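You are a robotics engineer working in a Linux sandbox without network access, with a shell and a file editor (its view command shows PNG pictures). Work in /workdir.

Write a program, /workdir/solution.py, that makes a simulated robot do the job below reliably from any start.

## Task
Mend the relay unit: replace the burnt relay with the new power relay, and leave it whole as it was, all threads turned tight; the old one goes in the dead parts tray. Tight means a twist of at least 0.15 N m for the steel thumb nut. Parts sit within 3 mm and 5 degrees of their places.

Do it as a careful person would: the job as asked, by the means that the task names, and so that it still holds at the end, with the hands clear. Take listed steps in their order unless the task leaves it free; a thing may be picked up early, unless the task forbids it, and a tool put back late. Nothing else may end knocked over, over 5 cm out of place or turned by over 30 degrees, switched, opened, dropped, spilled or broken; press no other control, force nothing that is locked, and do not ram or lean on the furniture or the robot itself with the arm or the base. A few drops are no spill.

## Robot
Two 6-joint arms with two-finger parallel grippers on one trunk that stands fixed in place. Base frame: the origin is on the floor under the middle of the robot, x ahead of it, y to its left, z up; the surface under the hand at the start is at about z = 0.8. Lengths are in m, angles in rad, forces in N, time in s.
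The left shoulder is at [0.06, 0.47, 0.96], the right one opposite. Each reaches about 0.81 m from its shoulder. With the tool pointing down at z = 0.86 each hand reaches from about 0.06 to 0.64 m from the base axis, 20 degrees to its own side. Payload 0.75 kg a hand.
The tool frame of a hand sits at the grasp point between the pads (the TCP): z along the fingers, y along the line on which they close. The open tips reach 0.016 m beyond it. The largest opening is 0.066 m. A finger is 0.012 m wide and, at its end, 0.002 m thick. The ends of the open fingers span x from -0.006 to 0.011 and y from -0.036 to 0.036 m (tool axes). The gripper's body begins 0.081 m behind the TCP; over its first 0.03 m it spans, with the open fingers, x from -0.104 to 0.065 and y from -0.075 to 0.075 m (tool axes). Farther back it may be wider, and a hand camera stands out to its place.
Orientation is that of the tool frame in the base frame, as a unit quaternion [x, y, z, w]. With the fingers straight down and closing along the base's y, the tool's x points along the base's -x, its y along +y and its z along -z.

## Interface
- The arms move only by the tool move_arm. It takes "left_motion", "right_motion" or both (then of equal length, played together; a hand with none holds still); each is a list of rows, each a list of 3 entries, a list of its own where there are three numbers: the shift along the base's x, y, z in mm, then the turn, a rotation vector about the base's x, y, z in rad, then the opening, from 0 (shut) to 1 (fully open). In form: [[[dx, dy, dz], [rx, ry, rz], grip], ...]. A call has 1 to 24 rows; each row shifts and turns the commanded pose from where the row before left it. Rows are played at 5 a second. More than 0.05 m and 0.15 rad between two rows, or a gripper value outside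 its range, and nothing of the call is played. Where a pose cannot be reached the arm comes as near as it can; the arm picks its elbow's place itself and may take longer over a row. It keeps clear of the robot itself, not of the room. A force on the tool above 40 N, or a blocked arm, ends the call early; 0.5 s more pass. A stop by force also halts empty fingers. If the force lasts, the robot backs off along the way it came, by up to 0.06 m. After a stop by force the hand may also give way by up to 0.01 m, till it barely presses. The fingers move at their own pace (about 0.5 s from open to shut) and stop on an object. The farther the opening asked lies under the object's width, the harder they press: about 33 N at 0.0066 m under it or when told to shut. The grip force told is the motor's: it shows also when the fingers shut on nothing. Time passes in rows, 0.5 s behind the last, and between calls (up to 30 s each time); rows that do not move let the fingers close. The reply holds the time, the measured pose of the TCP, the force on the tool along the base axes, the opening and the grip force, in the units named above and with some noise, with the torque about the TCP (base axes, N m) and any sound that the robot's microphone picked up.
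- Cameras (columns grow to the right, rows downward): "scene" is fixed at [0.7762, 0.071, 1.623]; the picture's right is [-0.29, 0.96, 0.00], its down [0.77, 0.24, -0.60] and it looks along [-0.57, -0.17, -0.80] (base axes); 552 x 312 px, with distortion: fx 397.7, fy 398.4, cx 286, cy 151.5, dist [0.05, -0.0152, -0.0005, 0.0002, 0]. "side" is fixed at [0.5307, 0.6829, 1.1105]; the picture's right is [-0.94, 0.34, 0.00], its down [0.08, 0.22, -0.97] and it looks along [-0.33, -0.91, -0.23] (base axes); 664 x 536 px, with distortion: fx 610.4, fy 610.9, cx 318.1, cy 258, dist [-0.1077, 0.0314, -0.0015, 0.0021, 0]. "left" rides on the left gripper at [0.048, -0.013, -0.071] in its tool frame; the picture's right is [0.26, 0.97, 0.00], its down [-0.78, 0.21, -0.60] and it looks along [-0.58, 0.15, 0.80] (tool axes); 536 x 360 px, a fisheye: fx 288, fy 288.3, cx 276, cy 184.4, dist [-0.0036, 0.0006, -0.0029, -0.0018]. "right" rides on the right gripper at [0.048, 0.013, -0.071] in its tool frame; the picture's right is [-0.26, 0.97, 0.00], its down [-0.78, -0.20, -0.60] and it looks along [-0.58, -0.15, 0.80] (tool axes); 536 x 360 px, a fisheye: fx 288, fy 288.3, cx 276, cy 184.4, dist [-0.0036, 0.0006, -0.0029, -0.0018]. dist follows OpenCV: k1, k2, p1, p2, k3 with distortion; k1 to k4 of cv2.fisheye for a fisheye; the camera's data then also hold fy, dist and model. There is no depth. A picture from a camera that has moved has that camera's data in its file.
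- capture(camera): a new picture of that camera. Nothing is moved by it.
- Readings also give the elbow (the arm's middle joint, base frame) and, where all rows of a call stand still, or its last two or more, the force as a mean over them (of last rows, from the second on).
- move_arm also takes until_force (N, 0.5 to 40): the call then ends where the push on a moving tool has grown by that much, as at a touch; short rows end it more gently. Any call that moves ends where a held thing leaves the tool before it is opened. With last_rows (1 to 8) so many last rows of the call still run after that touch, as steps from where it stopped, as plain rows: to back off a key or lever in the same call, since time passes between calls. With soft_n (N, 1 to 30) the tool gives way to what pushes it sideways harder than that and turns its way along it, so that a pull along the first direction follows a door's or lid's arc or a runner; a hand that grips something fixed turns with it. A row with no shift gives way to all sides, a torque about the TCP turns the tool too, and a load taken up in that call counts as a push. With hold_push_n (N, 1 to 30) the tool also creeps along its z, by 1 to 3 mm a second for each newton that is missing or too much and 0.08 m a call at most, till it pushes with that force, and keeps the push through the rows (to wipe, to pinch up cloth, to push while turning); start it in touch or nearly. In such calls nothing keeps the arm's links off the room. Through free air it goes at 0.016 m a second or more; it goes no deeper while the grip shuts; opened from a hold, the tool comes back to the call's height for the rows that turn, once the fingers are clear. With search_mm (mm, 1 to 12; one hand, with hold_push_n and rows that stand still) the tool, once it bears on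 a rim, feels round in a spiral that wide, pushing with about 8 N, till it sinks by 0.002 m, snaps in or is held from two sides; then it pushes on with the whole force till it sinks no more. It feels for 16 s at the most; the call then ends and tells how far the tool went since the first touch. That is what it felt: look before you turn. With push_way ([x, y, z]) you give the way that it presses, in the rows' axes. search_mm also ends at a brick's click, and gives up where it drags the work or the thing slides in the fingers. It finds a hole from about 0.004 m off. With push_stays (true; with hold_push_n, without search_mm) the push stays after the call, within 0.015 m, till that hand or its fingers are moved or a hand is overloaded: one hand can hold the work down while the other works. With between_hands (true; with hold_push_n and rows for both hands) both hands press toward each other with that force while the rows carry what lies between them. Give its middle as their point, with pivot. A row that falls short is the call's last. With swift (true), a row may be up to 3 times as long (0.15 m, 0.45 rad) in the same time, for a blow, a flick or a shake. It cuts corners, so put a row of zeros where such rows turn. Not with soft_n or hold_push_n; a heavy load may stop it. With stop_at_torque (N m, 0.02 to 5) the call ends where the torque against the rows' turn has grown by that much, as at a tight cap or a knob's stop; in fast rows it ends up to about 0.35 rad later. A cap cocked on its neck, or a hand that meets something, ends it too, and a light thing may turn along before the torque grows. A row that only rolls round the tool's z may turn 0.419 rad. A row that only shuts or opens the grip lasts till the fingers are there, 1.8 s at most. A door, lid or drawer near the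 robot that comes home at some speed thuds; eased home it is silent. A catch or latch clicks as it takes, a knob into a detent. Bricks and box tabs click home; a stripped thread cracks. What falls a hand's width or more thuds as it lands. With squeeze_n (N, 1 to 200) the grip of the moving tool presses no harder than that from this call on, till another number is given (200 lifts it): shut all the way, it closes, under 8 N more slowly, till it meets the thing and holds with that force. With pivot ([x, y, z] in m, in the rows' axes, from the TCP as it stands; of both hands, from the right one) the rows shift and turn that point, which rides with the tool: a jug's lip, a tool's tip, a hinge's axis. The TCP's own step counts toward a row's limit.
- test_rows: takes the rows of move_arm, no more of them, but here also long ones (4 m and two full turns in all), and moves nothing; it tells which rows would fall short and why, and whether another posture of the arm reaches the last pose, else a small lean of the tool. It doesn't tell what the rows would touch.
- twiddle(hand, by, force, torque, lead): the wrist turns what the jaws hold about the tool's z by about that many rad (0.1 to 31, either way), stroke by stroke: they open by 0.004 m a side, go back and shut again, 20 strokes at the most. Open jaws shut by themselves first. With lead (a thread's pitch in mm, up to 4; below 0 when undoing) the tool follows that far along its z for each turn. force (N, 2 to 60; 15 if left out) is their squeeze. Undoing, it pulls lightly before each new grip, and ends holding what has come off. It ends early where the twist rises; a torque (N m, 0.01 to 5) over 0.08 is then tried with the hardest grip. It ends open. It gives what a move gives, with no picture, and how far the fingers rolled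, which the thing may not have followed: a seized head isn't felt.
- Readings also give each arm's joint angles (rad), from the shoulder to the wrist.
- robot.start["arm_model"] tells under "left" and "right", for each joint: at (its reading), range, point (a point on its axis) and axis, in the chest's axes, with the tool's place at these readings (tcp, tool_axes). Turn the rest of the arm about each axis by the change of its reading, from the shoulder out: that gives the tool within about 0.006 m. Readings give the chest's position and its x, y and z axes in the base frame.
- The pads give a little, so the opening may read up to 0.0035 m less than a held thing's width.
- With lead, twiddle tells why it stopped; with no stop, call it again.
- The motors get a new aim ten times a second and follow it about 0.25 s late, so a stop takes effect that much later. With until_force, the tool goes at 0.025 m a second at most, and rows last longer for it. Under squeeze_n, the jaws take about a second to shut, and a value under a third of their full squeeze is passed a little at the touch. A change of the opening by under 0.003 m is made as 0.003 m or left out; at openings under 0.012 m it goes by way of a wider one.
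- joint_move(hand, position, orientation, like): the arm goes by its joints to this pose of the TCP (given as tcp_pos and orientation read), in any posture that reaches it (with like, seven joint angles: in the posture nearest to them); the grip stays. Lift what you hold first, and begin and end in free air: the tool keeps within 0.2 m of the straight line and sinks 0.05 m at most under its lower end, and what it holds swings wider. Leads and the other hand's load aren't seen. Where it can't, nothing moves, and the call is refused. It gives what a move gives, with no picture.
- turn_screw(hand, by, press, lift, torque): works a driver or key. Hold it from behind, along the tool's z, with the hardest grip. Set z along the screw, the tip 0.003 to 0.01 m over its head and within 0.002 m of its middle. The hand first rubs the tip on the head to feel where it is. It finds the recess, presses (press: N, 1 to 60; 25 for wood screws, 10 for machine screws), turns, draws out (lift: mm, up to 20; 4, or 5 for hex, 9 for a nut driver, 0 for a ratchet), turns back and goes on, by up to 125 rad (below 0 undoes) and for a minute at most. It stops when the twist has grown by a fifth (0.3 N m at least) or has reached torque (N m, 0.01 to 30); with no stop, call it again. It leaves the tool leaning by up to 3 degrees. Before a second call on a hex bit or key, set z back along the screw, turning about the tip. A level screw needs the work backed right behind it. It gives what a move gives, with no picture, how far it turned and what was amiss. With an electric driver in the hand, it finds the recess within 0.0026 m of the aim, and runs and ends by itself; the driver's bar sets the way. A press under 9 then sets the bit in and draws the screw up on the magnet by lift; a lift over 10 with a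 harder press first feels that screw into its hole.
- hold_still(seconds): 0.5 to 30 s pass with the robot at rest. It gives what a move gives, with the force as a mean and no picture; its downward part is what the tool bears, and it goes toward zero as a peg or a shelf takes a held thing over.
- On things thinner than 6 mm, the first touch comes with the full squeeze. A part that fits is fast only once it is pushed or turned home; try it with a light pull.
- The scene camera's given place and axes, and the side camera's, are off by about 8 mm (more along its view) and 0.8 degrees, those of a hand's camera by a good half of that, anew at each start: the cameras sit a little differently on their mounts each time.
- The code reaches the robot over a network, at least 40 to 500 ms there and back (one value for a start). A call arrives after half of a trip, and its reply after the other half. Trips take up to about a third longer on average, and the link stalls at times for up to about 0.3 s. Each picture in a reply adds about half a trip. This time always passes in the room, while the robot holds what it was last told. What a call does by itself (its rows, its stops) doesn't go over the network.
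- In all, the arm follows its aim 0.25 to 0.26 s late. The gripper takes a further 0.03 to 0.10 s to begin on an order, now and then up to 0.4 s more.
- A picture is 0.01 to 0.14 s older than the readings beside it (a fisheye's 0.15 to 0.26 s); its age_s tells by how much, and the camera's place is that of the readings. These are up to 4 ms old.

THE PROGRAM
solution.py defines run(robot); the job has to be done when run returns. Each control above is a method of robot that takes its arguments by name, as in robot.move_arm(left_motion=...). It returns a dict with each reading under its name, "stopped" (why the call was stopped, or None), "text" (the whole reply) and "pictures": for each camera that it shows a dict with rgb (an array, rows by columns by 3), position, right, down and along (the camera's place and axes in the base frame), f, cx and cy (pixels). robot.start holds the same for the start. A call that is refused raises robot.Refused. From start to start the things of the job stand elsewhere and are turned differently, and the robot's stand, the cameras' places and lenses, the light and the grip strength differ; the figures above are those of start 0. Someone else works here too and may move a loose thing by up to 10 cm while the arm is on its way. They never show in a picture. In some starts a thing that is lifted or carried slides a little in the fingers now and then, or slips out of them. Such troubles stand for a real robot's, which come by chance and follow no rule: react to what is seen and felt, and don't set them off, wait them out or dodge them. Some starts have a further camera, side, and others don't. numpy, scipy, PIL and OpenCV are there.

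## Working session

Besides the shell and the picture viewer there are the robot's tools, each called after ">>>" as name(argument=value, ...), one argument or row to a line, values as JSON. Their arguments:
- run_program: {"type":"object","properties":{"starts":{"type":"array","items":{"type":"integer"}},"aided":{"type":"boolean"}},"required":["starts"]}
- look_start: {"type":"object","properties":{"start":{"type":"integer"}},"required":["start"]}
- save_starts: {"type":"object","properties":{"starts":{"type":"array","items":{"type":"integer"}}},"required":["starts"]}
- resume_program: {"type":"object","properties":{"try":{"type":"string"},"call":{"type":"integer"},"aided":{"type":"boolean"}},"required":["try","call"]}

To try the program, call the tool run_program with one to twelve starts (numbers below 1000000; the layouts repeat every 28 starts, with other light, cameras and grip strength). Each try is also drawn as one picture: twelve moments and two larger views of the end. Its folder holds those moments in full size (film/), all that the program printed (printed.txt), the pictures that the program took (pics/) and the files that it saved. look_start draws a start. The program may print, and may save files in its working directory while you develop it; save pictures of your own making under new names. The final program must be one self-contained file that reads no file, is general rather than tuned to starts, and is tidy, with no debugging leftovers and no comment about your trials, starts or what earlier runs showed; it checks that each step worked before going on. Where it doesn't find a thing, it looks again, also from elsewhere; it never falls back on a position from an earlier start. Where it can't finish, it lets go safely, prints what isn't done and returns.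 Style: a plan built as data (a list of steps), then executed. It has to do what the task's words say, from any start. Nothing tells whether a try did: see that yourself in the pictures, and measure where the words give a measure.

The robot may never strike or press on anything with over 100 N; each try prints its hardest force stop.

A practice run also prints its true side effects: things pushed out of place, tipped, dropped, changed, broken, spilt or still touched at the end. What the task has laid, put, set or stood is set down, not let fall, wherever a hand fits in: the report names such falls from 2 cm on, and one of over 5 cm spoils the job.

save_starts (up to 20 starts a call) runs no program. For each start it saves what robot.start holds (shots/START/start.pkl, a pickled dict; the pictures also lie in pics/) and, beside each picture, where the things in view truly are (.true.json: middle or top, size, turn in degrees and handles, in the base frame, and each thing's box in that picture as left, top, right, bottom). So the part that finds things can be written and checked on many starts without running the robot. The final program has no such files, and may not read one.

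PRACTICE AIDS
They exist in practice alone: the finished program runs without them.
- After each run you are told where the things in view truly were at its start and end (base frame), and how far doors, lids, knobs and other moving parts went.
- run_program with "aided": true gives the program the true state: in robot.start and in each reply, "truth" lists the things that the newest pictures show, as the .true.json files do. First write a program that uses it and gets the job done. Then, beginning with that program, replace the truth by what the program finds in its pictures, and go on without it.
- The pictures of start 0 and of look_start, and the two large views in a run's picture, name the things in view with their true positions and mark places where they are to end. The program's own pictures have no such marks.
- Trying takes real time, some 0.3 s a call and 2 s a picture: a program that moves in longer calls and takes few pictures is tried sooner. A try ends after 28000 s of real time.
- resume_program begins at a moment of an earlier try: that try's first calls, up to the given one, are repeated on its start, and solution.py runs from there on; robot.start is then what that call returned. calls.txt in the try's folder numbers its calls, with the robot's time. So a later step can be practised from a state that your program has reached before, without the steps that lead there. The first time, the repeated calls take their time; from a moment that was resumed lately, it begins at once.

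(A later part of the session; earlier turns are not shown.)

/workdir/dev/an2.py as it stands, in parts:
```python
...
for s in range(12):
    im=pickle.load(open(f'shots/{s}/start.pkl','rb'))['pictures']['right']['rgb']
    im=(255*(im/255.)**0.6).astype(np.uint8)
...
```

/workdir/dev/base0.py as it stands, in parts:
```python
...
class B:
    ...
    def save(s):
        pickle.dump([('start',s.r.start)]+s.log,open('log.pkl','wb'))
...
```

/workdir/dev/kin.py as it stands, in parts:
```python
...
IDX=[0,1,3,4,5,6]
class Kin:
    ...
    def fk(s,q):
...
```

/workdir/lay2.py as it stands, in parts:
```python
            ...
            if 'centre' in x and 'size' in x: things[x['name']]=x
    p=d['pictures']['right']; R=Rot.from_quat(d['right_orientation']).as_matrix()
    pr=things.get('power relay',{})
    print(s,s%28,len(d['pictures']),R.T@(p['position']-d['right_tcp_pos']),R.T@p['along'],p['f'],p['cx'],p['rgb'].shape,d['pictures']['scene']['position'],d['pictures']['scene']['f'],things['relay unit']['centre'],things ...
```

```bash
cd /workdir; cat > dev/truth.py <<'E'
import json,pickle,numpy as np
def things(s):
    T={}
    for c in ['scene','right','left','side']:
        try: t=json.load(open(f'/workdir/shots/{s}/pics/000_{c}.true.json'))
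        except: continue
        for x in t['things']:
            if 'centre' in x and 'size' in x:
                T.setdefault(x['name'],[])
                if x['centre'] not in [y['centre'] for y in T[x['name']]]: T[x['name']].append(x)
    return T
if __name__=='__main__':
    SR=np.array([.06,-.47]); SL=np.array([.06,.47])
    f=lambda x:'%.3f/%.3f'%(np.linalg.norm(np.array(x['centre'][:2])-SR),np.linalg.norm(np.array(x['centre'][:2])-SL))
    print('R/L  nutL nutR unit relay holder tray')
    for s in range(28):
        T=things(s); n=sorted(T['steel thumb nut'],key=lambda x:-x['centre'][1])
        print(s,f(n[0]),f(n[1]),f(T['relay unit'][0]),f(T['power relay'][0])[:5],f(T['relay holder'][0])[:5],f(T['dead parts tray'][0]) if 'dead parts tray' in T else '',T['relay unit'][0]['yaw'])
E
python3 dev/truth.py
```

```text
R/L  nutL nutR unit relay holder tray
0 0.576/0.609 0.439/0.685 0.504/0.634 0.392 0.435 0.714/0.489 -116.0
1 0.575/0.591 0.508/0.726 0.528/0.655 0.459 0.510 0.717/0.545 -72.0
2 0.553/0.619 0.459/0.742 0.495/0.674 0.370 0.416 0.737/0.479 -87.0
3 0.572/0.561 0.438/0.653 0.502/0.596 0.424 0.422 0.727/0.461 -109.0
4 0.579/0.682 0.537/0.816 0.543/0.746 0.432 0.438 0.737/0.592 -70.0
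5 0.567/0.490 0.443/0.615 0.498/0.547 0.483 0.438 0.772/0.393 -91.0
6 0.539/0.689 0.486/0.822 0.497/0.752 0.514 0.494 0.738/0.587 -75.0
7 0.532/0.534 0.502/0.671 0.501/0.605 0.419 0.416 0.740/0.458 -48.0
8 0.586/0.626 0.462/0.719 0.518/0.661 0.386 0.403 0.674/0.444 -106.0
9 0.444/0.657 0.365/0.792 0.390/0.722 0.330 0.329  -81.0
10 0.627/0.561 0.560/0.695 0.580/0.623 0.415 0.467 0.753/0.451 -70.0
11 0.639/0.530 0.529/0.644 0.575/0.580 0.486 0.547 0.799/0.434 -89.0
12 0.581/0.578 0.453/0.675 0.512/0.615 0.426 0.469 0.757/0.524 -105.0
13 0.539/0.583 0.453/0.715 0.484/0.645 0.417 0.377 0.716/0.499 -79.0
14 0.560/0.577 0.495/0.714 0.513/0.643 0.362 0.360 0.691/0.453 -69.0
15 0.511/0.590 0.388/0.703 0.444/0.638 0.337 0.335 0.650/0.482 -100.0
16 0.538/0.584 0.400/0.667 0.467/0.613 0.390 0.388 0.706/0.468 -117.0
17 0.608/0.553 0.568/0.692 0.573/0.622 0.484 0.512 0.815/0.406 -57.0
18 0.496/0.594 0.434/0.733 0.450/0.663 0.343 0.342 0.628/0.526 -67.0
19 0.606/0.689 0.471/0.741 0.536/0.701 0.440 0.488 0.763/0.541 -123.0
20 0.573/0.611 0.437/0.685 0.503/0.635 0.420 0.436 0.702/0.489 -117.0
21 0.614/0.625 0.497/0.719 0.548/0.662 0.431 0.406 0.744/0.496 -102.0
22 0.607/0.604 0.534/0.733 0.557/0.664 0.454 0.462 0.727/0.520 -76.0
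23 0.524/0.550 0.426/0.683 0.463/0.613 0.371 0.435 0.737/0.397 -80.0
24 0.566/0.577 0.429/0.659 0.495/0.606 0.434 0.425 0.673/0.456 -116.0
25 0.612/0.595 0.573/0.734 0.578/0.663 0.498 0.525 0.836/0.544 -61.0
26 0.532/0.624 0.445/0.753 0.476/0.683 0.357 0.379 0.649/0.554 -83.0
27 0.654/0.556 0.521/0.635 0.583/0.583 0.439 0.412 0.772/0.427 -108.0
```

```bash
cd /workdir; ls runs/005_start0/pics | grep png | tr '\n' ' '; python3 - <<'E'
import numpy as np,cv2
from PIL import Image
import glob
f=sorted(glob.glob('runs/005_start0/pics/*_right.png'))
ims=[np.array(Image.open(x)) for x in (f[2],f[4])]
ims=[cv2.resize((255*(i/255.)**0.55).astype(np.uint8),None,fx=2,fy=2,interpolation=cv2.INTER_CUBIC) for i in ims]
Image.fromarray(np.hstack(ims)).save('v/a.png')
E
```

```text
000_left.png 000_right.png 000_scene.png 000_side.png 005_right.png 008_right.png 012_right.png 015_right.png 019_right.png 022_right.png 026_right.png 029_right.png 033_right.png 036_right.png 040_right.png 044_right.png 047_right.png 051_right.png 054_right.png 058_right.png 061_right.png 065_right.png 068_right.png 073_left.png 077_left.png 080_left.png 084_left.png 087_left.png 091_left.png 094_left.png 098_left.png 102_left.png 105_left.png 109_left.png 112_left.png 116_left.png 119_left.png 123_left.png 126_left.png 130_left.png 133_left.png 137_left.png 
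```

View /workdir/v/a.png

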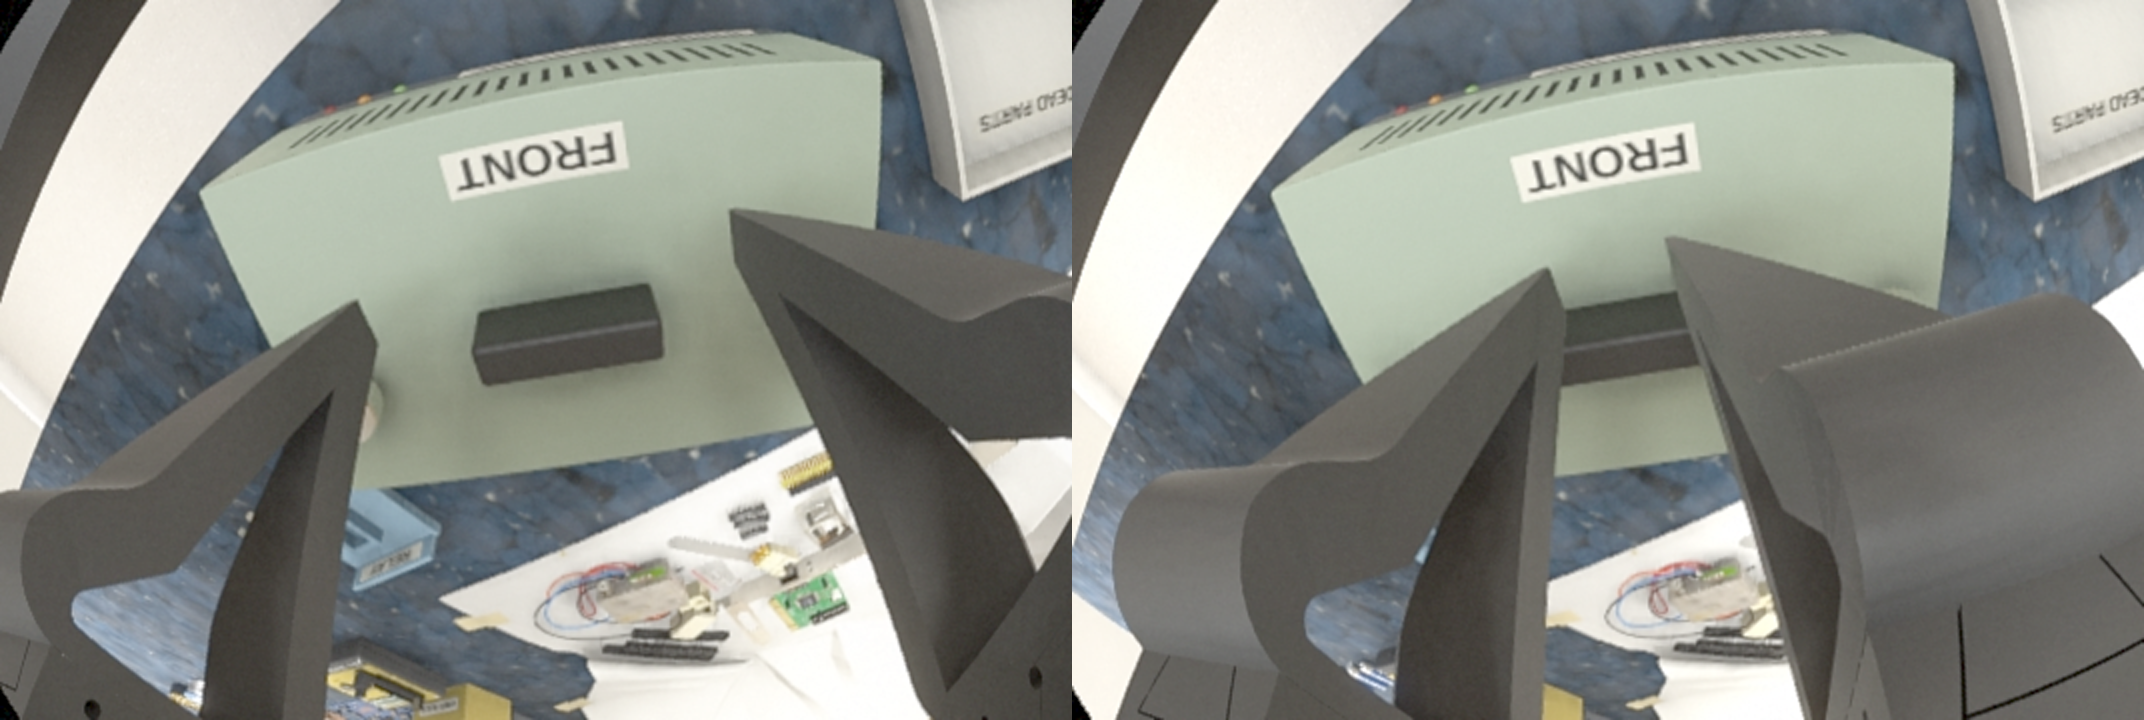

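```bash
cd /workdir; cat > dev/v0.py <<'E'
import numpy as np, cv2
from scipy.spatial.transform import Rotation as Rot
from scipy.ndimage import map_coordinates
np.set_printoptions(precision=4, suppress=True, linewidth=200)
def rot(v): return Rot.from_rotvec(v).as_matrix()
def rotvec(R): return Rot.from_matrix(R).as_rotvec()
def Rz(a): return rot([0,0,a])
def pose(R=np.eye(3),p=(0,0,0)):
    T=np.eye(4); T[:3,:3]=R; T[:3,3]=p; return T
inv=np.linalg.inv
def app(T,P): return np.asarray(P)@T[:3,:3].T+T[:3,3]
def unit(v): return v/np.linalg.norm(v,axis=-1,keepdims=True)
def campose(d):
    return pose(Rot.from_matrix(np.array([d['right'],d['down'],d['along']]).T).as_matrix(),d['position'])
def toolpose(r,h): return pose(Rot.from_quat(r[h+'_orientation']).as_matrix(),r[h+'_tcp_pos'])
class Pic:
    def __init__(s,d):
        s.d=d; s.rgb=d['rgb']; s.h,s.w=s.rgb.shape[:2]
        s.f=np.array([d['f'],d.get('fy',d['f'])]); s.c=np.array([d['cx'],d['cy']]); s.k=np.array(d['dist']); s.fish=d['model']=='fisheye'
        s.img=cv2.GaussianBlur(s.rgb.astype(np.float32),(0,0),0.6); s.T=campose(d)
    def px(s,P):
        P=np.asarray(P,float); k=s.k
        if s.fish:
            r=np.hypot(P[...,0],P[...,1])+1e-12; t=np.arctan2(r,P[...,2]); t2=t*t
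            m=P[...,:2]*(t*(1+t2*(k[0]+t2*(k[1]+t2*(k[2]+t2*k[3]))))/r)[...,None]
        else:
            x,y=P[...,0]/P[...,2],P[...,1]/P[...,2]; r=x*x+y*y; g=1+r*(k[0]+r*(k[1]+r*k[4]))
            m=np.stack([x*g+2*k[2]*x*y+k[3]*(r+2*x*x),y*g+k[2]*(r+2*y*y)+2*k[3]*x*y],-1)
        return m*s.f+s.c
    def ray(s,uv):
        uv=np.asarray(uv,float).reshape(-1,1,2); K=np.array([[s.f[0],0,s.c[0]],[0,s.f[1],s.c[1]],[0,0,1]])
        m=(cv2.fisheye.undistortPoints(uv,K,s.k) if s.fish else cv2.undistortPoints(uv,K,s.k))[:,0]
        return unit(np.c_[m,np.ones(len(m))])
    def at(s,uv):
        uv=np.asarray(uv,np.float32); sh=uv.shape[:-1]
        return np.stack([map_coordinates(s.img[...,c],[uv[...,1].ravel(),uv[...,0].ravel()],order=1,mode='nearest') for c in range(3)],-1).reshape(sh+(3,))
    def edges(s,uv,n,reach):
        o=np.arange(-reach-1,reach+1.01,0.5); t=np.stack([-n[:,1],n[:,0]],1)
        prof=sum(s.at(uv[:,None]+n[:,None]*o[None,:,None]+t[:,None]*a) for a in(-1,0,1))/3
        g=np.linalg.norm(prof[:,2:]-prof[:,:-2],axis=2); o=o[1:-1]
        peak=(g[:,1:-1]>=g[:,2:])&(g[:,1:-1]>=g[:,:-2])
        sc=np.where(peak,np.sqrt(g[:,1:-1])*np.exp(-0.5*(o[1:-1]/(0.8*reach))**2),0)
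        i=sc.argmax(1)+1; a=np.arange(len(i)); l,m,r=g[a,i-1],g[a,i],g[a,i+1]
        d=o[i]+0.25*(l-r)/np.minimum(l-2*m+r,-1e-6)
        return d,np.where(sc.max(1)>0,m,0)
def load(run):
    import pickle
    L=pickle.load(open(f'/workdir/runs/{run}/log.pkl','rb')); out=[]; last=L[0][1]
    for t,r in L[1:]:
        if t.startswith('cap'):
            c=t.split()[1]; out.append((c,Pic(r['pictures'][c]),last,r))
        else: last=r
    return L[0][1],out
E
cat > dev/an3.py <<'E'
import sys; sys.path.insert(0,'dev')
from v0 import *
from PIL import Image
for run in ['005_start0','005_start1']:
  st,C=load(run)
  for h in('right','left'):
    M=np.array([inv(toolpose(r,h))@p.T for c,p,r,_ in C if c==h])
    print(h,M[:,:3,3].mean(0)*1000,M[:,:3,3].std(0)*1000); print(Rot.from_matrix(M[:,:3,:3]).mean().as_matrix().round(5),np.degrees(Rot.from_matrix(M[:,:3,:3]).as_rotvec().std(0)))
st,C=load('005_start0')
M=inv(toolpose(C[1][2],'right'))@C[1][1].T
p=C[1][1]
for uv in [(178,150),(188,172),(365,105),(367,131),(133,172),(179,244),(437,115),(404,211)]:
    d=M[:3,:3]@p.ray([uv])[0]; y=np.sign(d[1]-0)*0.033; y=-0.033 if uv[0]<270 else 0.033
    print(uv,(M[:3,3]+d*(y-M[1,3])/d[1])*1000)
E
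python3 dev/an3.py
```

```text
right [ 48.4137  13.4073 -70.524 ] [0.4062 0.4055 0.2023]
[[-0.2556 -0.7762 -0.5764]
 [ 0.9668 -0.2053 -0.1523]
 [-0.0001 -0.5962  0.8028]] [0.0463 0.0463 0.0516]
left [ 47.932  -12.9276 -69.6427] [0.2578 0.3061 0.1737]
[[ 0.2568 -0.7759 -0.5763]
 [ 0.9665  0.2062  0.153 ]
 [ 0.0001 -0.5962  0.8028]] [0.0524 0.0433 0.0505]
right [ 47.8152  12.1075 -70.5957] [0.3352 0.2566 0.1918]
[[-0.2554 -0.7758 -0.577 ]
 [ 0.9668 -0.2055 -0.1516]
 [-0.0009 -0.5965  0.8026]] [0.0718 0.0493 0.0352]
left [ 48.4294 -12.5482 -69.8979] [0.3157 0.2508 0.1617]
[[ 0.2567 -0.776  -0.5762]
 [ 0.9665  0.2056  0.1537]
 [-0.0008 -0.5963  0.8028]] [0.0602 0.0648 0.059 ]
(178, 150) [  9.9887 -33.      16.2717]
(188, 172) [  0.5251 -33.      15.6507]
(365, 105) [10.8491 33.     14.4377]
(367, 131) [ 0.4686 33.     15.9993]
(133, 172) [ 20.3897 -33.     -12.4363]
(179, 244) [ -7.9882 -33.     -12.4838]
(437, 115) [ 28.8813  33.     -34.3516]
(404, 211) [ -3.7059  33.     -20.3105]
```

```bash
cd /workdir; cat >> dev/v0.py <<'E'

class Model:
    """Edges and convex solids of a thing, in its own frame, in mm at input."""
    def __init__(s,step=3):
        s.P=np.zeros((0,3)); s.D=np.zeros((0,3)); s.tag=np.zeros(0,int); s.solids=[]; s.drums=[]; s.step=step; s.k=0
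    def add(s,P,D):
        s.P=np.vstack([s.P,P/1000]); s.D=np.vstack([s.D,unit(D)]); s.tag=np.r_[s.tag,np.full(len(P),s.k)]; s.k+=1
    def line(s,a,b):
        a,b=np.array(a,float),np.array(b,float); L=np.linalg.norm(b-a); n=max(2,int(L/s.step))
        e=min(1.0/L,0.25); t=np.linspace(e,1-e,n)[:,None]; s.add(a+t*(b-a),np.tile(b-a,(n,1))); return s
    def rect(s,x0,x1,y0,y1,z):
        c=[(x0,y0,z),(x1,y0,z),(x1,y1,z),(x0,y1,z)]
        for i in range(4): s.line(c[i-1],c[i])
        return s
    def block(s,x0,x1,y0,y1,z0,z1):
        s.solids.append((np.vstack([np.eye(3),-np.eye(3)]),np.array([x1,y1,z1,-x0,-y0,-z0])/1000)); return s
    def box(s,x0,x1,y0,y1,z0,z1,foot=True):
        s.rect(x0,x1,y0,y1,z1)
        if foot: s.rect(x0,x1,y0,y1,z0)
        for x in(x0,x1):
            for y in(y0,y1): s.line((x,y,z0),(x,y,z1))
        return s.block(x0,x1,y0,y1,z0,z1)
    def ring(s,x,y,z,r):
        a=np.linspace(0,2*np.pi,max(12,int(2*np.pi*r/min(s.step,2))),endpoint=False)
        s.add(np.c_[x+r*np.cos(a),y+r*np.sin(a),a*0+z],np.c_[-np.sin(a),np.cos(a),a*0]); return s
    def drum(s,x,y,z0,z1,r):
        a=np.linspace(0,2*np.pi,16,endpoint=False); N=np.vstack([np.c_[np.cos(a),np.sin(a),a*0],[0,0,1],[0,0,-1]])
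        s.solids.append((N,np.r_[N[:16,:2]@[x,y]+r,z1,-z0]/1000)); return s
    def seen(s,eye,P=None):
        P=s.P if P is None else P; ok=np.ones(len(P),bool); V=eye-P
        for N,d in s.solids:
            num=d-0.0004-P@N.T; den=V@N.T; t=num/np.where(np.abs(den)<1e-12,1e-12,den)
            ok&=np.maximum(np.where(den<0,t,0).max(1),0)>=np.minimum(np.where(den>=0,t,1).min(1),1)
        return ok

def measure(pic,model,T,reach,hide=None):
    """T: thing -> camera."""
    Pc=app(T,model.P); uv=pic.px(Pc); t=pic.px(Pc+model.D@T[:3,:3].T*1e-4)-uv
    ok=model.seen(inv(T)[:3,3])&(Pc[:,2]>0.01)&(uv>4).all(1)&(uv<[pic.w-5,pic.h-5]).all(1)
    if hide is not None:
        i=np.clip(uv.round().astype(int),0,[pic.w-1,pic.h-1]); ok&=~hide[i[:,1],i[:,0]]
    i=np.flatnonzero(ok); n=unit(np.c_[t[i,1],-t[i,0]]); d,g=pic.edges(uv[i],n,reach)
    return i,uv[i]+n*d[:,None],n,g

def fit(pic,model,T,reaches=(10,6,4,2.5,2),hide=None,sig=(0.02,0.2),minG=3):
    T0=T.copy(); c=model.P.mean(0)
    for reach in reaches:
        i,m,n,g=measure(pic,model,T,reach,hide); P=model.P[i]; w0=np.clip((g-minG)/8,0,1)
        for it in range(5):
            Pc=app(T,P); cc=app(T,c); r=((pic.px(Pc)-m)*n).sum(1)
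            G=np.stack([((pic.px(Pc+e*1e-5)-pic.px(Pc))*n).sum(1)/1e-5 for e in np.eye(3)],1)
            J=np.c_[G,np.cross(Pc-cc,G)]
            k=max(0.45*reach*(0.75**it),0.5); w=w0/(1+(r/k)**2)**2
            W=np.r_[[1/sig[0]**2]*3,[1/sig[1]**2]*3]*0.25; e0=np.r_[cc-app(T0,c),rotvec(T[:3,:3]@T0[:3,:3].T)]
            x=-np.linalg.solve(J.T@(J*w[:,None])+np.diag(W),J.T@(w*r)+W*e0)
            R=rot(x[3:]); T=pose(R,cc+x[:3]-R@cc)@T
    good=(np.abs(r)<1)&(w0>0.3)
    return T,dict(i=i,m=m,n=n,r=r,good=good,score=good.mean(),rms=np.sqrt((r[good]**2).mean()),g=g,w=w)

def draw(pic,model,T,info=None,sc=2,gam=0.7):
    im=cv2.resize((255*(pic.rgb/255.)**gam).astype(np.uint8),None,fx=sc,fy=sc,interpolation=cv2.INTER_CUBIC)
    if info is None: P=model.P[model.seen(inv(T)[:3,3])]; good=np.ones(len(P),bool)
    else: P=model.P[info['i']]; good=info['good']
    for u,g in zip(pic.px(app(T,P)),good):
        cv2.circle(im,tuple(np.round(((u+0.5)*sc-0.5)*16).astype(int).tolist()),16,(0,255,255) if g else (255,0,0),-1,cv2.LINE_AA,4)
    return im
MOUNT={h:pose(Rot.from_matrix([[-0.2560*k,-0.7760,-0.5765],[0.9667,-0.2056*k,-0.1526*k],[0,-0.5963,0.8028]]).as_matrix(),[0.0481,0.0127*k,-0.0704]) for h,k in(('right',1),('left',-1))}
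def fingermask(pic,mount,w,grow=4):
    m=np.zeros((pic.h,pic.w),np.uint8); Ti=inv(mount)
    for sg in(-1,1):
        tip=[(-5,0,16),(6,0,16),(-5,2,16),(6,2,16)]
        for pts in (tip+[(-17,0,-25),(17,0,-25),(-17,12,-25),(17,12,-25)],[(-17,0,-25),(17,0,-25),(-17,12,-25),(17,12,-25),(-24,0,-50),(24,0,-50),(-24,22,-50),(24,22,-50),(-24,0,-75),(24,0,-75),(-24,22,-75),(24,22,-75)]):
            P=np.array(pts,float)/1000; P[:,1]=sg*(P[:,1]+w/2)
            Q=np.vstack([P*(1-a)+np.roll(P,k,0)*a for k in range(1,len(P)) for a in(0,0.25,0.5)])
            cv2.fillConvexPoly(m,cv2.convexHull(pic.px(app(Ti,Q)).round().astype(np.int32)),1)
    return cv2.dilate(m,cv2.getStructuringElement(cv2.MORPH_ELLIPSE,(2*grow+1,)*2))>0
def green(pic):
    r,g,b=cv2.GaussianBlur(pic.img,(0,0),1).transpose(2,0,1)+3
    return (g>1.04*r)&(g>1.08*b)&(g>25)
E
cat > dev/an4.py <<'E'
import sys; sys.path.insert(0,'dev')
from v0 import *
from PIL import Image
import pickle
from scipy.optimize import minimize
cover=Model(4).box(-90,90,-60,60,24,85).box(-22,22,-6,6,85,105).rect(-22,22,-47,-33,85).block(-90,90,-60,60,0,25)
for x in(-70,70): cover.ring(x,12,100,11.7).drum(x,12,85,100,11.7)
hullP=Model(10).box(-90,90,-60,60,24,85).P
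def coarse(p,T,hide):
    G=green(p).astype(np.float32); G=np.where(hide,0,G*2-1).astype(np.float32)
    best=None
    for s in (0.92,0.96,1,1.04,1.08):
      for a in(-4,0,4):
        T1=T@pose(Rz(np.radians(a))); T1[:3,3]*=s
        m=np.zeros((p.h+120,p.w+120),np.uint8); cv2.fillConvexPoly(m,cv2.convexHull(p.px(app(T1,hullP)).round().astype(np.int32)+60),1)
        sc=cv2.matchTemplate(m.astype(np.float32),G,cv2.TM_CCORR); _,v,_,l=cv2.minMaxLoc(sc)
        if best is None or v>best[0]: best=(v,T1,60-np.array(l))
    v,T1,d=best; c=app(T1,[0,0,.085]); r0=unit(c); r1=p.ray([p.px(c)+d])[0]
    return pose(rot(np.cross(r0,r1)))@T1
if __name__=='__main__':
  res={}
  for run in ['005_start0','005_start1','005_start2','005_start4','005_start5','005_start7']:
    st,C=load(run); u=[t for t in st['truth'] if t['name']=='relay unit'][0]
    U=pose(Rz(np.radians(u['yaw'])),u['centre'][:2]+[0.8]); ims=[]
    for k,(c,p,r,_) in enumerate(C):
        hide=fingermask(p,MOUNT[c],r[c+'_gripper_width'],14)
        T=coarse(p,inv(p.T)@U,hide); T,info=fit(p,cover,T,hide=hide)
        Tc=U@inv(T); print(run,k,c,'%.2f %.2f'%(info['score'],info['rms']),len(info['i']),((Tc[:3,3]-p.T[:3,3])*1000).round(1),np.degrees(rotvec(Tc[:3,:3]@p.T[:3,:3].T)).round(2)) if run[-1] in '0' else 0
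        res[run,k]=(T,info,U); im=draw(p,cover,T,info,1); im[hide]//=2; ims.append(im)
    if run=='005_start0': Image.fromarray(np.vstack([np.hstack(ims[i:i+4]) for i in range(0,16,4)])).save('v/a.png')
  pickle.dump(res,open('dev/res005.pkl','wb'))
E
time python3 dev/an4.py 2>&1 | head -40
```

```text
005_start0 0 right 0.77 0.38 310 [-1.  -1.7 -1.4] [ 0.28 -0.76  3.87]
005_start0 1 right 0.75 0.41 256 [-2.5 -4.  -1.4] [ 0.7  -1.13  4.1 ]
005_start0 2 right 0.73 0.29 231 [-1.7 -2.2 -1.8] [ 0.16 -0.89  4.  ]
005_start0 3 right 0.77 0.31 211 [-3.4 -6.2 -1.4] [ 1.21 -1.45  4.16]
005_start0 4 right 0.71 0.33 253 [-2.1 -2.9 -1.6] [ 0.42 -0.98  4.03]
005_start0 5 right 0.76 0.41 257 [-3.3 -5.7 -1.5] [ 1.15 -1.39  4.17]
005_start0 6 right 0.79 0.37 300 [ 1.5 -1.2 -1.4] [-0.09 -0.42  3.92]
005_start0 7 right 0.81 0.36 211 [ 2.5  1.5 -0.7] [-0.62 -0.5   3.95]
005_start0 8 right 0.77 0.36 253 [-1.2 -1.5 -1.5] [ 0.12 -0.76  3.9 ]
005_start0 9 right 0.81 0.34 244 [-2.9 -1.5 -0.4] [ 0.54 -1.02  3.95]
005_start0 10 right 0.83 0.38 201 [-3.9 -0.1  0.5] [ 0.58 -1.45  3.83]
005_start0 11 right 0.80 0.38 324 [-1.2 -3.  -1.6] [-0.23 -1.88  4.02]
005_start0 12 right 0.83 0.36 250 [-1.1 -1.6 -0.9] [0.87 0.13 3.45]
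005_start0 13 right 0.78 0.24 182 [-1.  -1.9 -2.5] [ 1.22 -1.26  3.33]
005_start0 14 right 0.79 0.29 228 [-0.3 -1.5  0.2] [-0.85  0.07  4.04]
005_start0 15 right 0.77 0.39 324 [-1.2 -1.3 -1.2] [ 0.19 -0.91  3.75]
005_start0 16 right 0.82 0.38 255 [-0.8 -2.1 -1.1] [ 0.04 -0.63  4.19]
005_start0 17 right 0.79 0.34 272 [-0.5 -1.8 -1. ] [ 0.19 -0.61  3.99]
005_start0 18 right 0.91 0.39 216 [-2.2 -2.8 -1.2] [ 0.39 -1.09  3.96]
005_start0 19 left 0.89 0.34 271 [-0.9  4.6 -2.4] [1.43 0.86 1.41]
005_start0 20 left 0.99 0.26 214 [-0.   2.4 -0.6] [1.77 0.94 1.56]
005_start0 21 left 0.92 0.26 216 [-0.2  2.5 -0.6] [1.76 0.91 1.59]
005_start0 22 left 0.82 0.30 225 [ 0.4  3.3 -1.5] [1.44 1.07 1.46]
005_start0 23 left 0.79 0.31 271 [-0.2  3.1 -0.2] [1.76 0.93 1.58]
005_start0 24 left 0.98 0.26 215 [-0.1  2.5 -0.7] [1.75 0.96 1.56]
005_start0 25 left 0.76 0.41 157 [-2.3 -3.6 -1.2] [2.41 0.15 1.39]
005_start0 26 left 0.96 0.26 92 [ 3.7  0.1 -3.1] [1.17 0.99 1.55]
005_start0 27 left 0.88 0.32 265 [ 0.   3.4 -1.5] [1.45 0.94 1.39]
005_start0 28 left 0.82 0.45 295 [ 0.4  4.  -0.2] [1.96 0.85 1.6 ]
005_start0 29 left 0.87 0.41 383 [ 1.6  7.8 -3.1] [1.4  0.25 1.35]
005_start0 30 left 0.93 0.29 250 [2.1 7.  0.4] [1.42 1.27 1.55]
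005_start0 31 left 0.87 0.35 342 [ 0.3  3.7 -1.5] [1.52 1.72 0.58]
005_start0 32 left 0.87 0.40 303 [-0.7  6.9 -1.7] [1.9  0.96 0.92]
005_start0 33 left 0.85 0.33 308 [ 2.7  4.5 -3.3] [1.19 1.52 1.23]
005_start0 34 left 0.69 0.33 211 [-6.8 -0.6 -9. ] [ 1.04 -0.6   2.2 ]
005_start0 35 left 0.83 0.36 338 [ 1.1  4.2 -2.4] [1.81 1.12 1.22]
005_start0 36 left 0.77 0.43 288 [ 4.7  6.1 -9. ] [0.39 1.   0.36]
005_start0 37 left 0.87 0.35 317 [ 1.2  6.  -4. ] [1.28 1.21 0.96]
real	0m23.349s
user	0m23.157s
sys	0m0.340s
```

View /workdir/v/a.png

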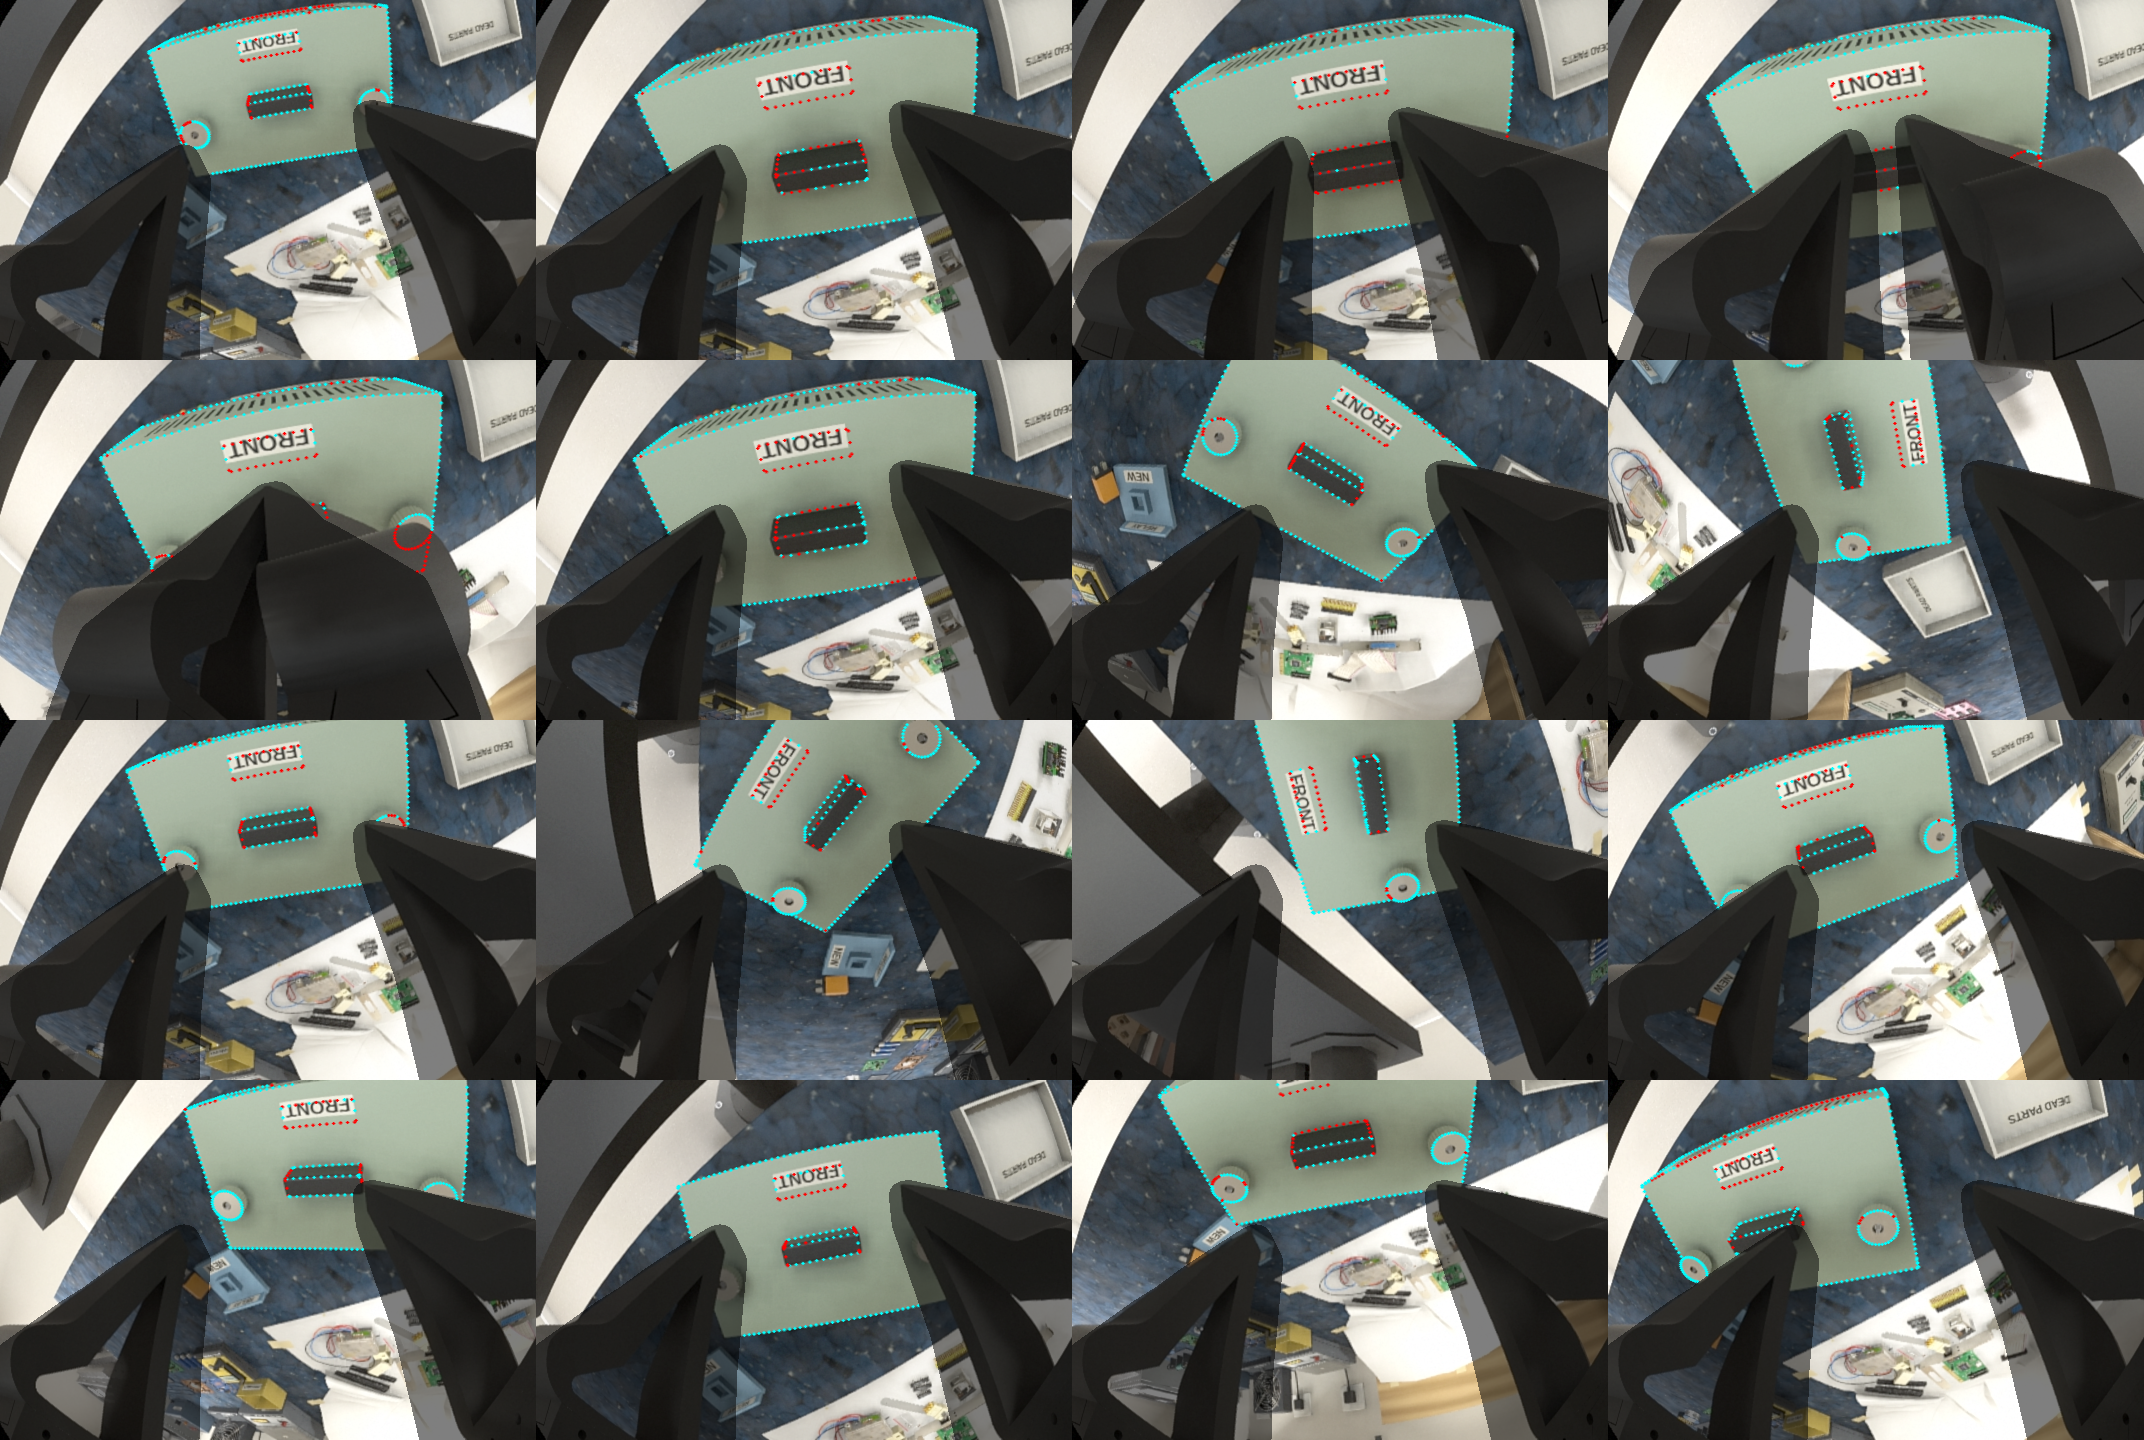

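```bash
cd /workdir; cat > dev/bundle.py <<'E'
from v0 import *
import v0
class FixedModel(Model):
    counts=None
    def line(s,a,b):
        a,b=np.array(a,float),np.array(b,float); L=np.linalg.norm(b-a)
        n=s.cnt[s.k] if s.cnt is not None else max(2,int(L/s.step))
        e=min(1.0/L,0.25); t=np.linspace(e,1-e,n)[:,None]; s.add(a+t*(b-a),np.tile(b-a,(n,1))); return s
    def ring(s,x,y,z,r):
        n=s.cnt[s.k] if s.cnt is not None else max(12,int(2*np.pi*r/min(s.step,2)))
        a=np.linspace(0,2*np.pi,n,endpoint=False)
        s.add(np.c_[x+r*np.cos(a),y+r*np.sin(a),a*0+z],np.c_[-np.sin(a),np.cos(a),a*0]); return s
def bundle(make,par,obs,step=3,reaches=(5,4,3,2,2,2),free=None,prior=3.):
    """obs: list of [pic,T,hide]; make(model,par)"""
    def mk(p,cnt):
        m=FixedModel(step); m.cnt=cnt; make(m,p); return m
    cnt=np.bincount(mk(par,None).tag); names=free or list(par); par=dict(par); par0=dict(par)
    for reach in reaches:
        m=mk(par,cnt); dP=[(mk({**par,k:par[k]+0.01},cnt).P-m.P)/0.01 for k in names]
        H=np.eye(len(names))*0.1/prior**2; b=H@np.array([par[k]-par0[k] for k in names]); sc=[]
        for o in obs:
            pic,T,hide=o[:3]; T,info=fit(pic,m,T,(reach,reach),hide); o[1]=T; i=info['i']; n=info['n']; w=info['w']; r=info['r']; sc.append((info['score'],info['rms']))
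            Pc=app(T,m.P[i]); G=np.stack([((pic.px(Pc+e*1e-5)-pic.px(Pc))*n).sum(1)/1e-5 for e in np.eye(3)],1)
            J=np.c_[G,np.cross(Pc-Pc.mean(0),G)]; K=np.stack([((d[i]@T[:3,:3].T)*G).sum(1) for d in dP],1)
            A=J.T@(J*w[:,None])+1e-3*np.eye(6); Bm=J.T@(K*w[:,None])
            H+=K.T@(K*w[:,None])-Bm.T@np.linalg.solve(A,Bm); b+=K.T@(w*r)-Bm.T@np.linalg.solve(A,J.T@(w*r))
        x=-np.linalg.solve(H,b)
        for k,v in zip(names,x): par[k]+=v
    sd=0.4*np.sqrt(np.diag(np.linalg.inv(H)))
    print(np.mean(sc,0),' '.join('%s=%.2f(%.2f)'%(k,par[k],s_) for k,s_ in zip(names,sd)))
    return par,mk(par,cnt)
E
cat > dev/an5.py <<'E'
import sys; sys.path.insert(0,'dev')
from bundle import *
import pickle
res=pickle.load(open('dev/res005.pkl','rb'))
def make(m,p):
    m.box(-90,90,-p['W'],p['W'],p['z0'],85).box(p['hx0'],p['hx1'],p['hy0'],p['hy1'],85,p['hz']).rect(p['lx0'],p['lx1'],p['ly0'],p['ly1'],85.2).block(-90,90,-60,60,0,25)
    for x in(-p['nx'],p['nx']): m.ring(x,p['ny'],p['nz'],p['nr']).drum(x,12,85,100,11.5).ring(x,p['ny'],p['nz'],p['nh'])
par=dict(W=60,z0=24,hx0=-21,hx1=21,hy0=-6,hy1=6,hz=105,lx0=-22,lx1=22,ly0=-51,ly1=-38,nx=70,ny=12,nz=100,nr=11.7,nh=3)
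for run in ['005_start0','005_start1','005_start2','005_start5']:
    st,C=load(run); obs=[]
    for k,(c,p,r,_) in enumerate(C):
        T,info,U=res[run,k]
        if c=='right' and info['score']>0.7 and r[c+'_gripper_width']>0.03: obs.append([p,T,fingermask(p,MOUNT[c],r[c+'_gripper_width'],14)])
    bundle(make,par,obs)
E
time python3 dev/an5.py
```

```text
[0.8877 0.2982] W=60.05(0.02) z0=24.31(0.21) hx0=-21.04(0.09) hx1=21.59(0.09) hy0=-5.62(0.03) hy1=6.35(0.04) hz=103.54(0.05) lx0=-22.01(0.04) lx1=22.04(0.04) ly0=-49.98(0.03) ly1=-37.91(0.03) nx=70.08(0.04) ny=11.99(0.05) nz=99.69(0.08) nr=11.64(0.02) nh=3.18(0.03)
[0.8571 0.2959] W=60.04(0.02) z0=24.64(0.20) hx0=-21.20(0.12) hx1=21.90(0.11) hy0=-5.74(0.03) hy1=6.17(0.05) hz=103.83(0.08) lx0=-22.01(0.05) lx1=22.03(0.05) ly0=-49.91(0.03) ly1=-37.82(0.03) nx=69.93(0.04) ny=11.94(0.05) nz=99.87(0.08) nr=11.61(0.02) nh=3.13(0.03)
[0.8666 0.2758] W=60.01(0.02) z0=24.97(0.25) hx0=-21.94(0.09) hx1=21.81(0.08) hy0=-5.80(0.03) hy1=6.17(0.04) hz=103.92(0.08) lx0=-21.96(0.05) lx1=22.07(0.05) ly0=-49.93(0.03) ly1=-37.90(0.03) nx=69.96(0.04) ny=12.14(0.05) nz=99.95(0.08) nr=11.44(0.02) nh=3.25(0.02)
[0.8599 0.32  ] W=60.10(0.02) z0=24.56(0.31) hx0=-22.40(0.09) hx1=21.30(0.10) hy0=-5.90(0.03) hy1=5.84(0.04) hz=104.03(0.07) lx0=-22.10(0.05) lx1=21.88(0.05) ly0=-50.05(0.03) ly1=-37.97(0.03) nx=69.94(0.05) ny=11.92(0.05) nz=99.82(0.09) nr=11.51(0.02) nh=3.18(0.02)
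real	0m4.115s
user	0m4.155s
sys	0m0.149s
```

```bash
cd /workdir; cat > dev/an6.py <<'E'
import sys; sys.path.insert(0,'dev')
from v0 import *
from kin import *
import pickle
from scipy.optimize import least_squares
res=pickle.load(open('dev/res005.pkl','rb'))
cover=Model(3).box(-90,90,-60,60,24,85).block(-22,22,-6,6,85,105).rect(-22,22,-50,-38,85.2).block(-90,90,-60,60,0,25)
for x in(-70,70): cover.ring(x,12,99.9,11.6).drum(x,12,85,100,11.6).ring(x,12,99.9,3.2)
out={}
for run in ['005_start0','005_start1','005_start2','005_start4','005_start5','005_start7']:
  st,C=load(run)
  for h in ('right','left'):
    K=Kin(st,h); D=[]
    for k,(c,p,r,_) in enumerate(C):
        T,info,U=res[run,k]
        if c==h and info['score']>0.6 and len(info['i'])>120:
            T,info=fit(p,cover,T,(6,4,3,2,2),fingermask(p,MOUNT[c],r[c+'_gripper_width'],14))
            res[run,k]=(T,info,U)
            if info['score']>0.8 and r[c+'_gripper_width']>0.03: D.append((k,np.array(r[h+'_joint angles'])[IDX],T,p,r))
    if len(D)<10: continue
    def resid(x,pr=True):
        o=[]; M=MOUNT[h]@pose(rot(x[9:12])); M[:3,3]+=x[6:9]; U1=U@pose(Rz(x[14]),[x[12],x[13],0])
        for k,q,T,p,r in D:
            p1,R1,J=K.fk(q+x[:6]); E=inv(U1)@pose(R1,p1)@M@T
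            o.append(np.r_[(app(E,[0,0,.085])-[0,0,.085])*1000/0.7,np.degrees(rotvec(E[:3,:3]))/0.25])
        return np.r_[np.ravel(o),x[:6]/0.04,x[6:9]/0.003,x[9:12]/0.005,x[12:14]/0.0003,x[14]/0.005] if pr else np.array(o)*[.7,.7,.7,.25,.25,.25]
    s=least_squares(resid,np.zeros(15),loss='soft_l1'); x=s.x; o=resid(x,False)
    print(run,h,len(D),'dq deg',np.degrees(x[:6]).round(2),'mount',(x[6:9]*1000).round(1),np.degrees(x[9:12]).round(2),'res',o.std(0).round(2))
    out[run,h]=x
    if run=='005_start1' and h=='right': print(np.c_[[d[0] for d in D],o].round(2))
pickle.dump(res,open('dev/res005b.pkl','wb')); pickle.dump(out,open('dev/he005.pkl','wb'))
E
time python3 dev/an6.py
```

```text
005_start0 right 17 dq deg [ 0.5  -0.16  0.51 -0.98 -0.97 -3.6 ] mount [-1.8  0.6 -0.4] [0.44 0.07 0.01] res [0.27 0.45 0.31 0.1  0.15 0.06]
005_start0 left 15 dq deg [-0.29  0.67 -0.78 -0.21  1.59  1.48] mount [3.2 0.2 2.2] [0.13 0.04 0.  ] res [0.32 0.92 1.19 0.46 0.23 0.2 ]
005_start1 right 17 dq deg [ 0.87  0.19 -0.19 -2.39 -0.2   0.78] mount [-2.9 -3.2  0.8] [-0.07 -0.14 -0.07] res [0.27 0.34 0.49 0.15 0.14 0.05]
[[ 0.    0.49  0.58  0.8   0.06  0.07 -0.07]
 [ 1.   -0.17 -0.13  0.19 -0.02  0.01  0.07]
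 [ 2.   -0.14 -0.14  0.07 -0.11  0.07  0.  ]
 [ 5.   -0.15  0.02 -0.03 -0.04  0.08  0.08]
 [ 6.    0.19 -0.3  -0.32  0.08  0.06  0.05]
 [ 7.    0.45 -0.1  -0.01 -0.17 -0.07  0.03]
 [ 8.    0.19  0.79  0.67  0.15  0.17 -0.04]
 [ 9.    0.11 -0.14 -0.54  0.04 -0.07 -0.04]
 [10.   -0.17 -0.32 -0.41 -0.06  0.08  0.01]
 [11.    0.11 -0.01  0.66 -0.28  0.09  0.1 ]
 [12.   -0.2  -0.2   0.52 -0.03  0.13 -0.09]
 [13.    0.08 -0.12 -0.45 -0.05 -0.03  0.06]
 [14.   -0.28 -0.04  0.15 -0.02 -0.02  0.04]
 [15.   -0.37 -0.    0.45 -0.32  0.18 -0.01]
 [16.    0.39  0.6  -0.85  0.27 -0.39  0.02]
 [17.    0.16 -0.47 -0.17  0.16  0.01 -0.06]
 [18.   -0.35  0.36 -0.69  0.03 -0.25  0.04]]
005_start2 right 15 dq deg [ 0.38 -0.12  0.26 -1.01 -0.45  3.16] mount [-8.3 -3.   6.9] [-0.25 -0.21 -0.08] res [0.26 0.36 0.33 0.17 0.08 0.05]
005_start2 left 14 dq deg [ 0.21 -0.39  0.23  0.11 -1.09 -0.88] mount [-3.8  0.1 -0.4] [-0.28 -0.18 -0.1 ] res [0.64 0.52 1.36 0.39 0.13 0.12]
005_start4 right 16 dq deg [ 1.49  0.19 -0.33 -3.56 -0.26 -2.82] mount [0.3 0.3 5.7] [-0.09  0.15  0.06] res [0.5  0.29 0.46 0.23 0.09 0.09]
005_start4 left 10 dq deg [ 0.45  0.16 -0.39 -1.19  0.13 -2.53] mount [-3.3  1.8 -2.2] [ 0.01 -0.03 -0.  ] res [0.77 0.86 0.54 0.09 0.17 0.22]
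005_start5 right 17 dq deg [-1.45  0.06 -0.24  2.04  2.2   3.56] mount [-6.7 -0.5 13.6] [-0.34 -0.05 -0.  ] res [0.43 0.37 0.54 0.34 0.23 0.07]
005_start5 left 17 dq deg [ 2.81  0.29 -0.22 -5.97 -1.87  0.56] mount [-2.8  1.9 -1.2] [-0.12 -0.12 -0.11] res [0.61 0.45 0.4  0.34 0.2  0.17]
005_start7 left 15 dq deg [-1.77 -0.38  0.28  4.08  1.74 -3.29] mount [ 0.2 -1.9 -1.6] [-0.22  0.1   0.13] res [0.3  0.59 0.44 0.17 0.17 0.12]
real	0m14.007s
user	0m14.014s
sys	0m0.180s
```

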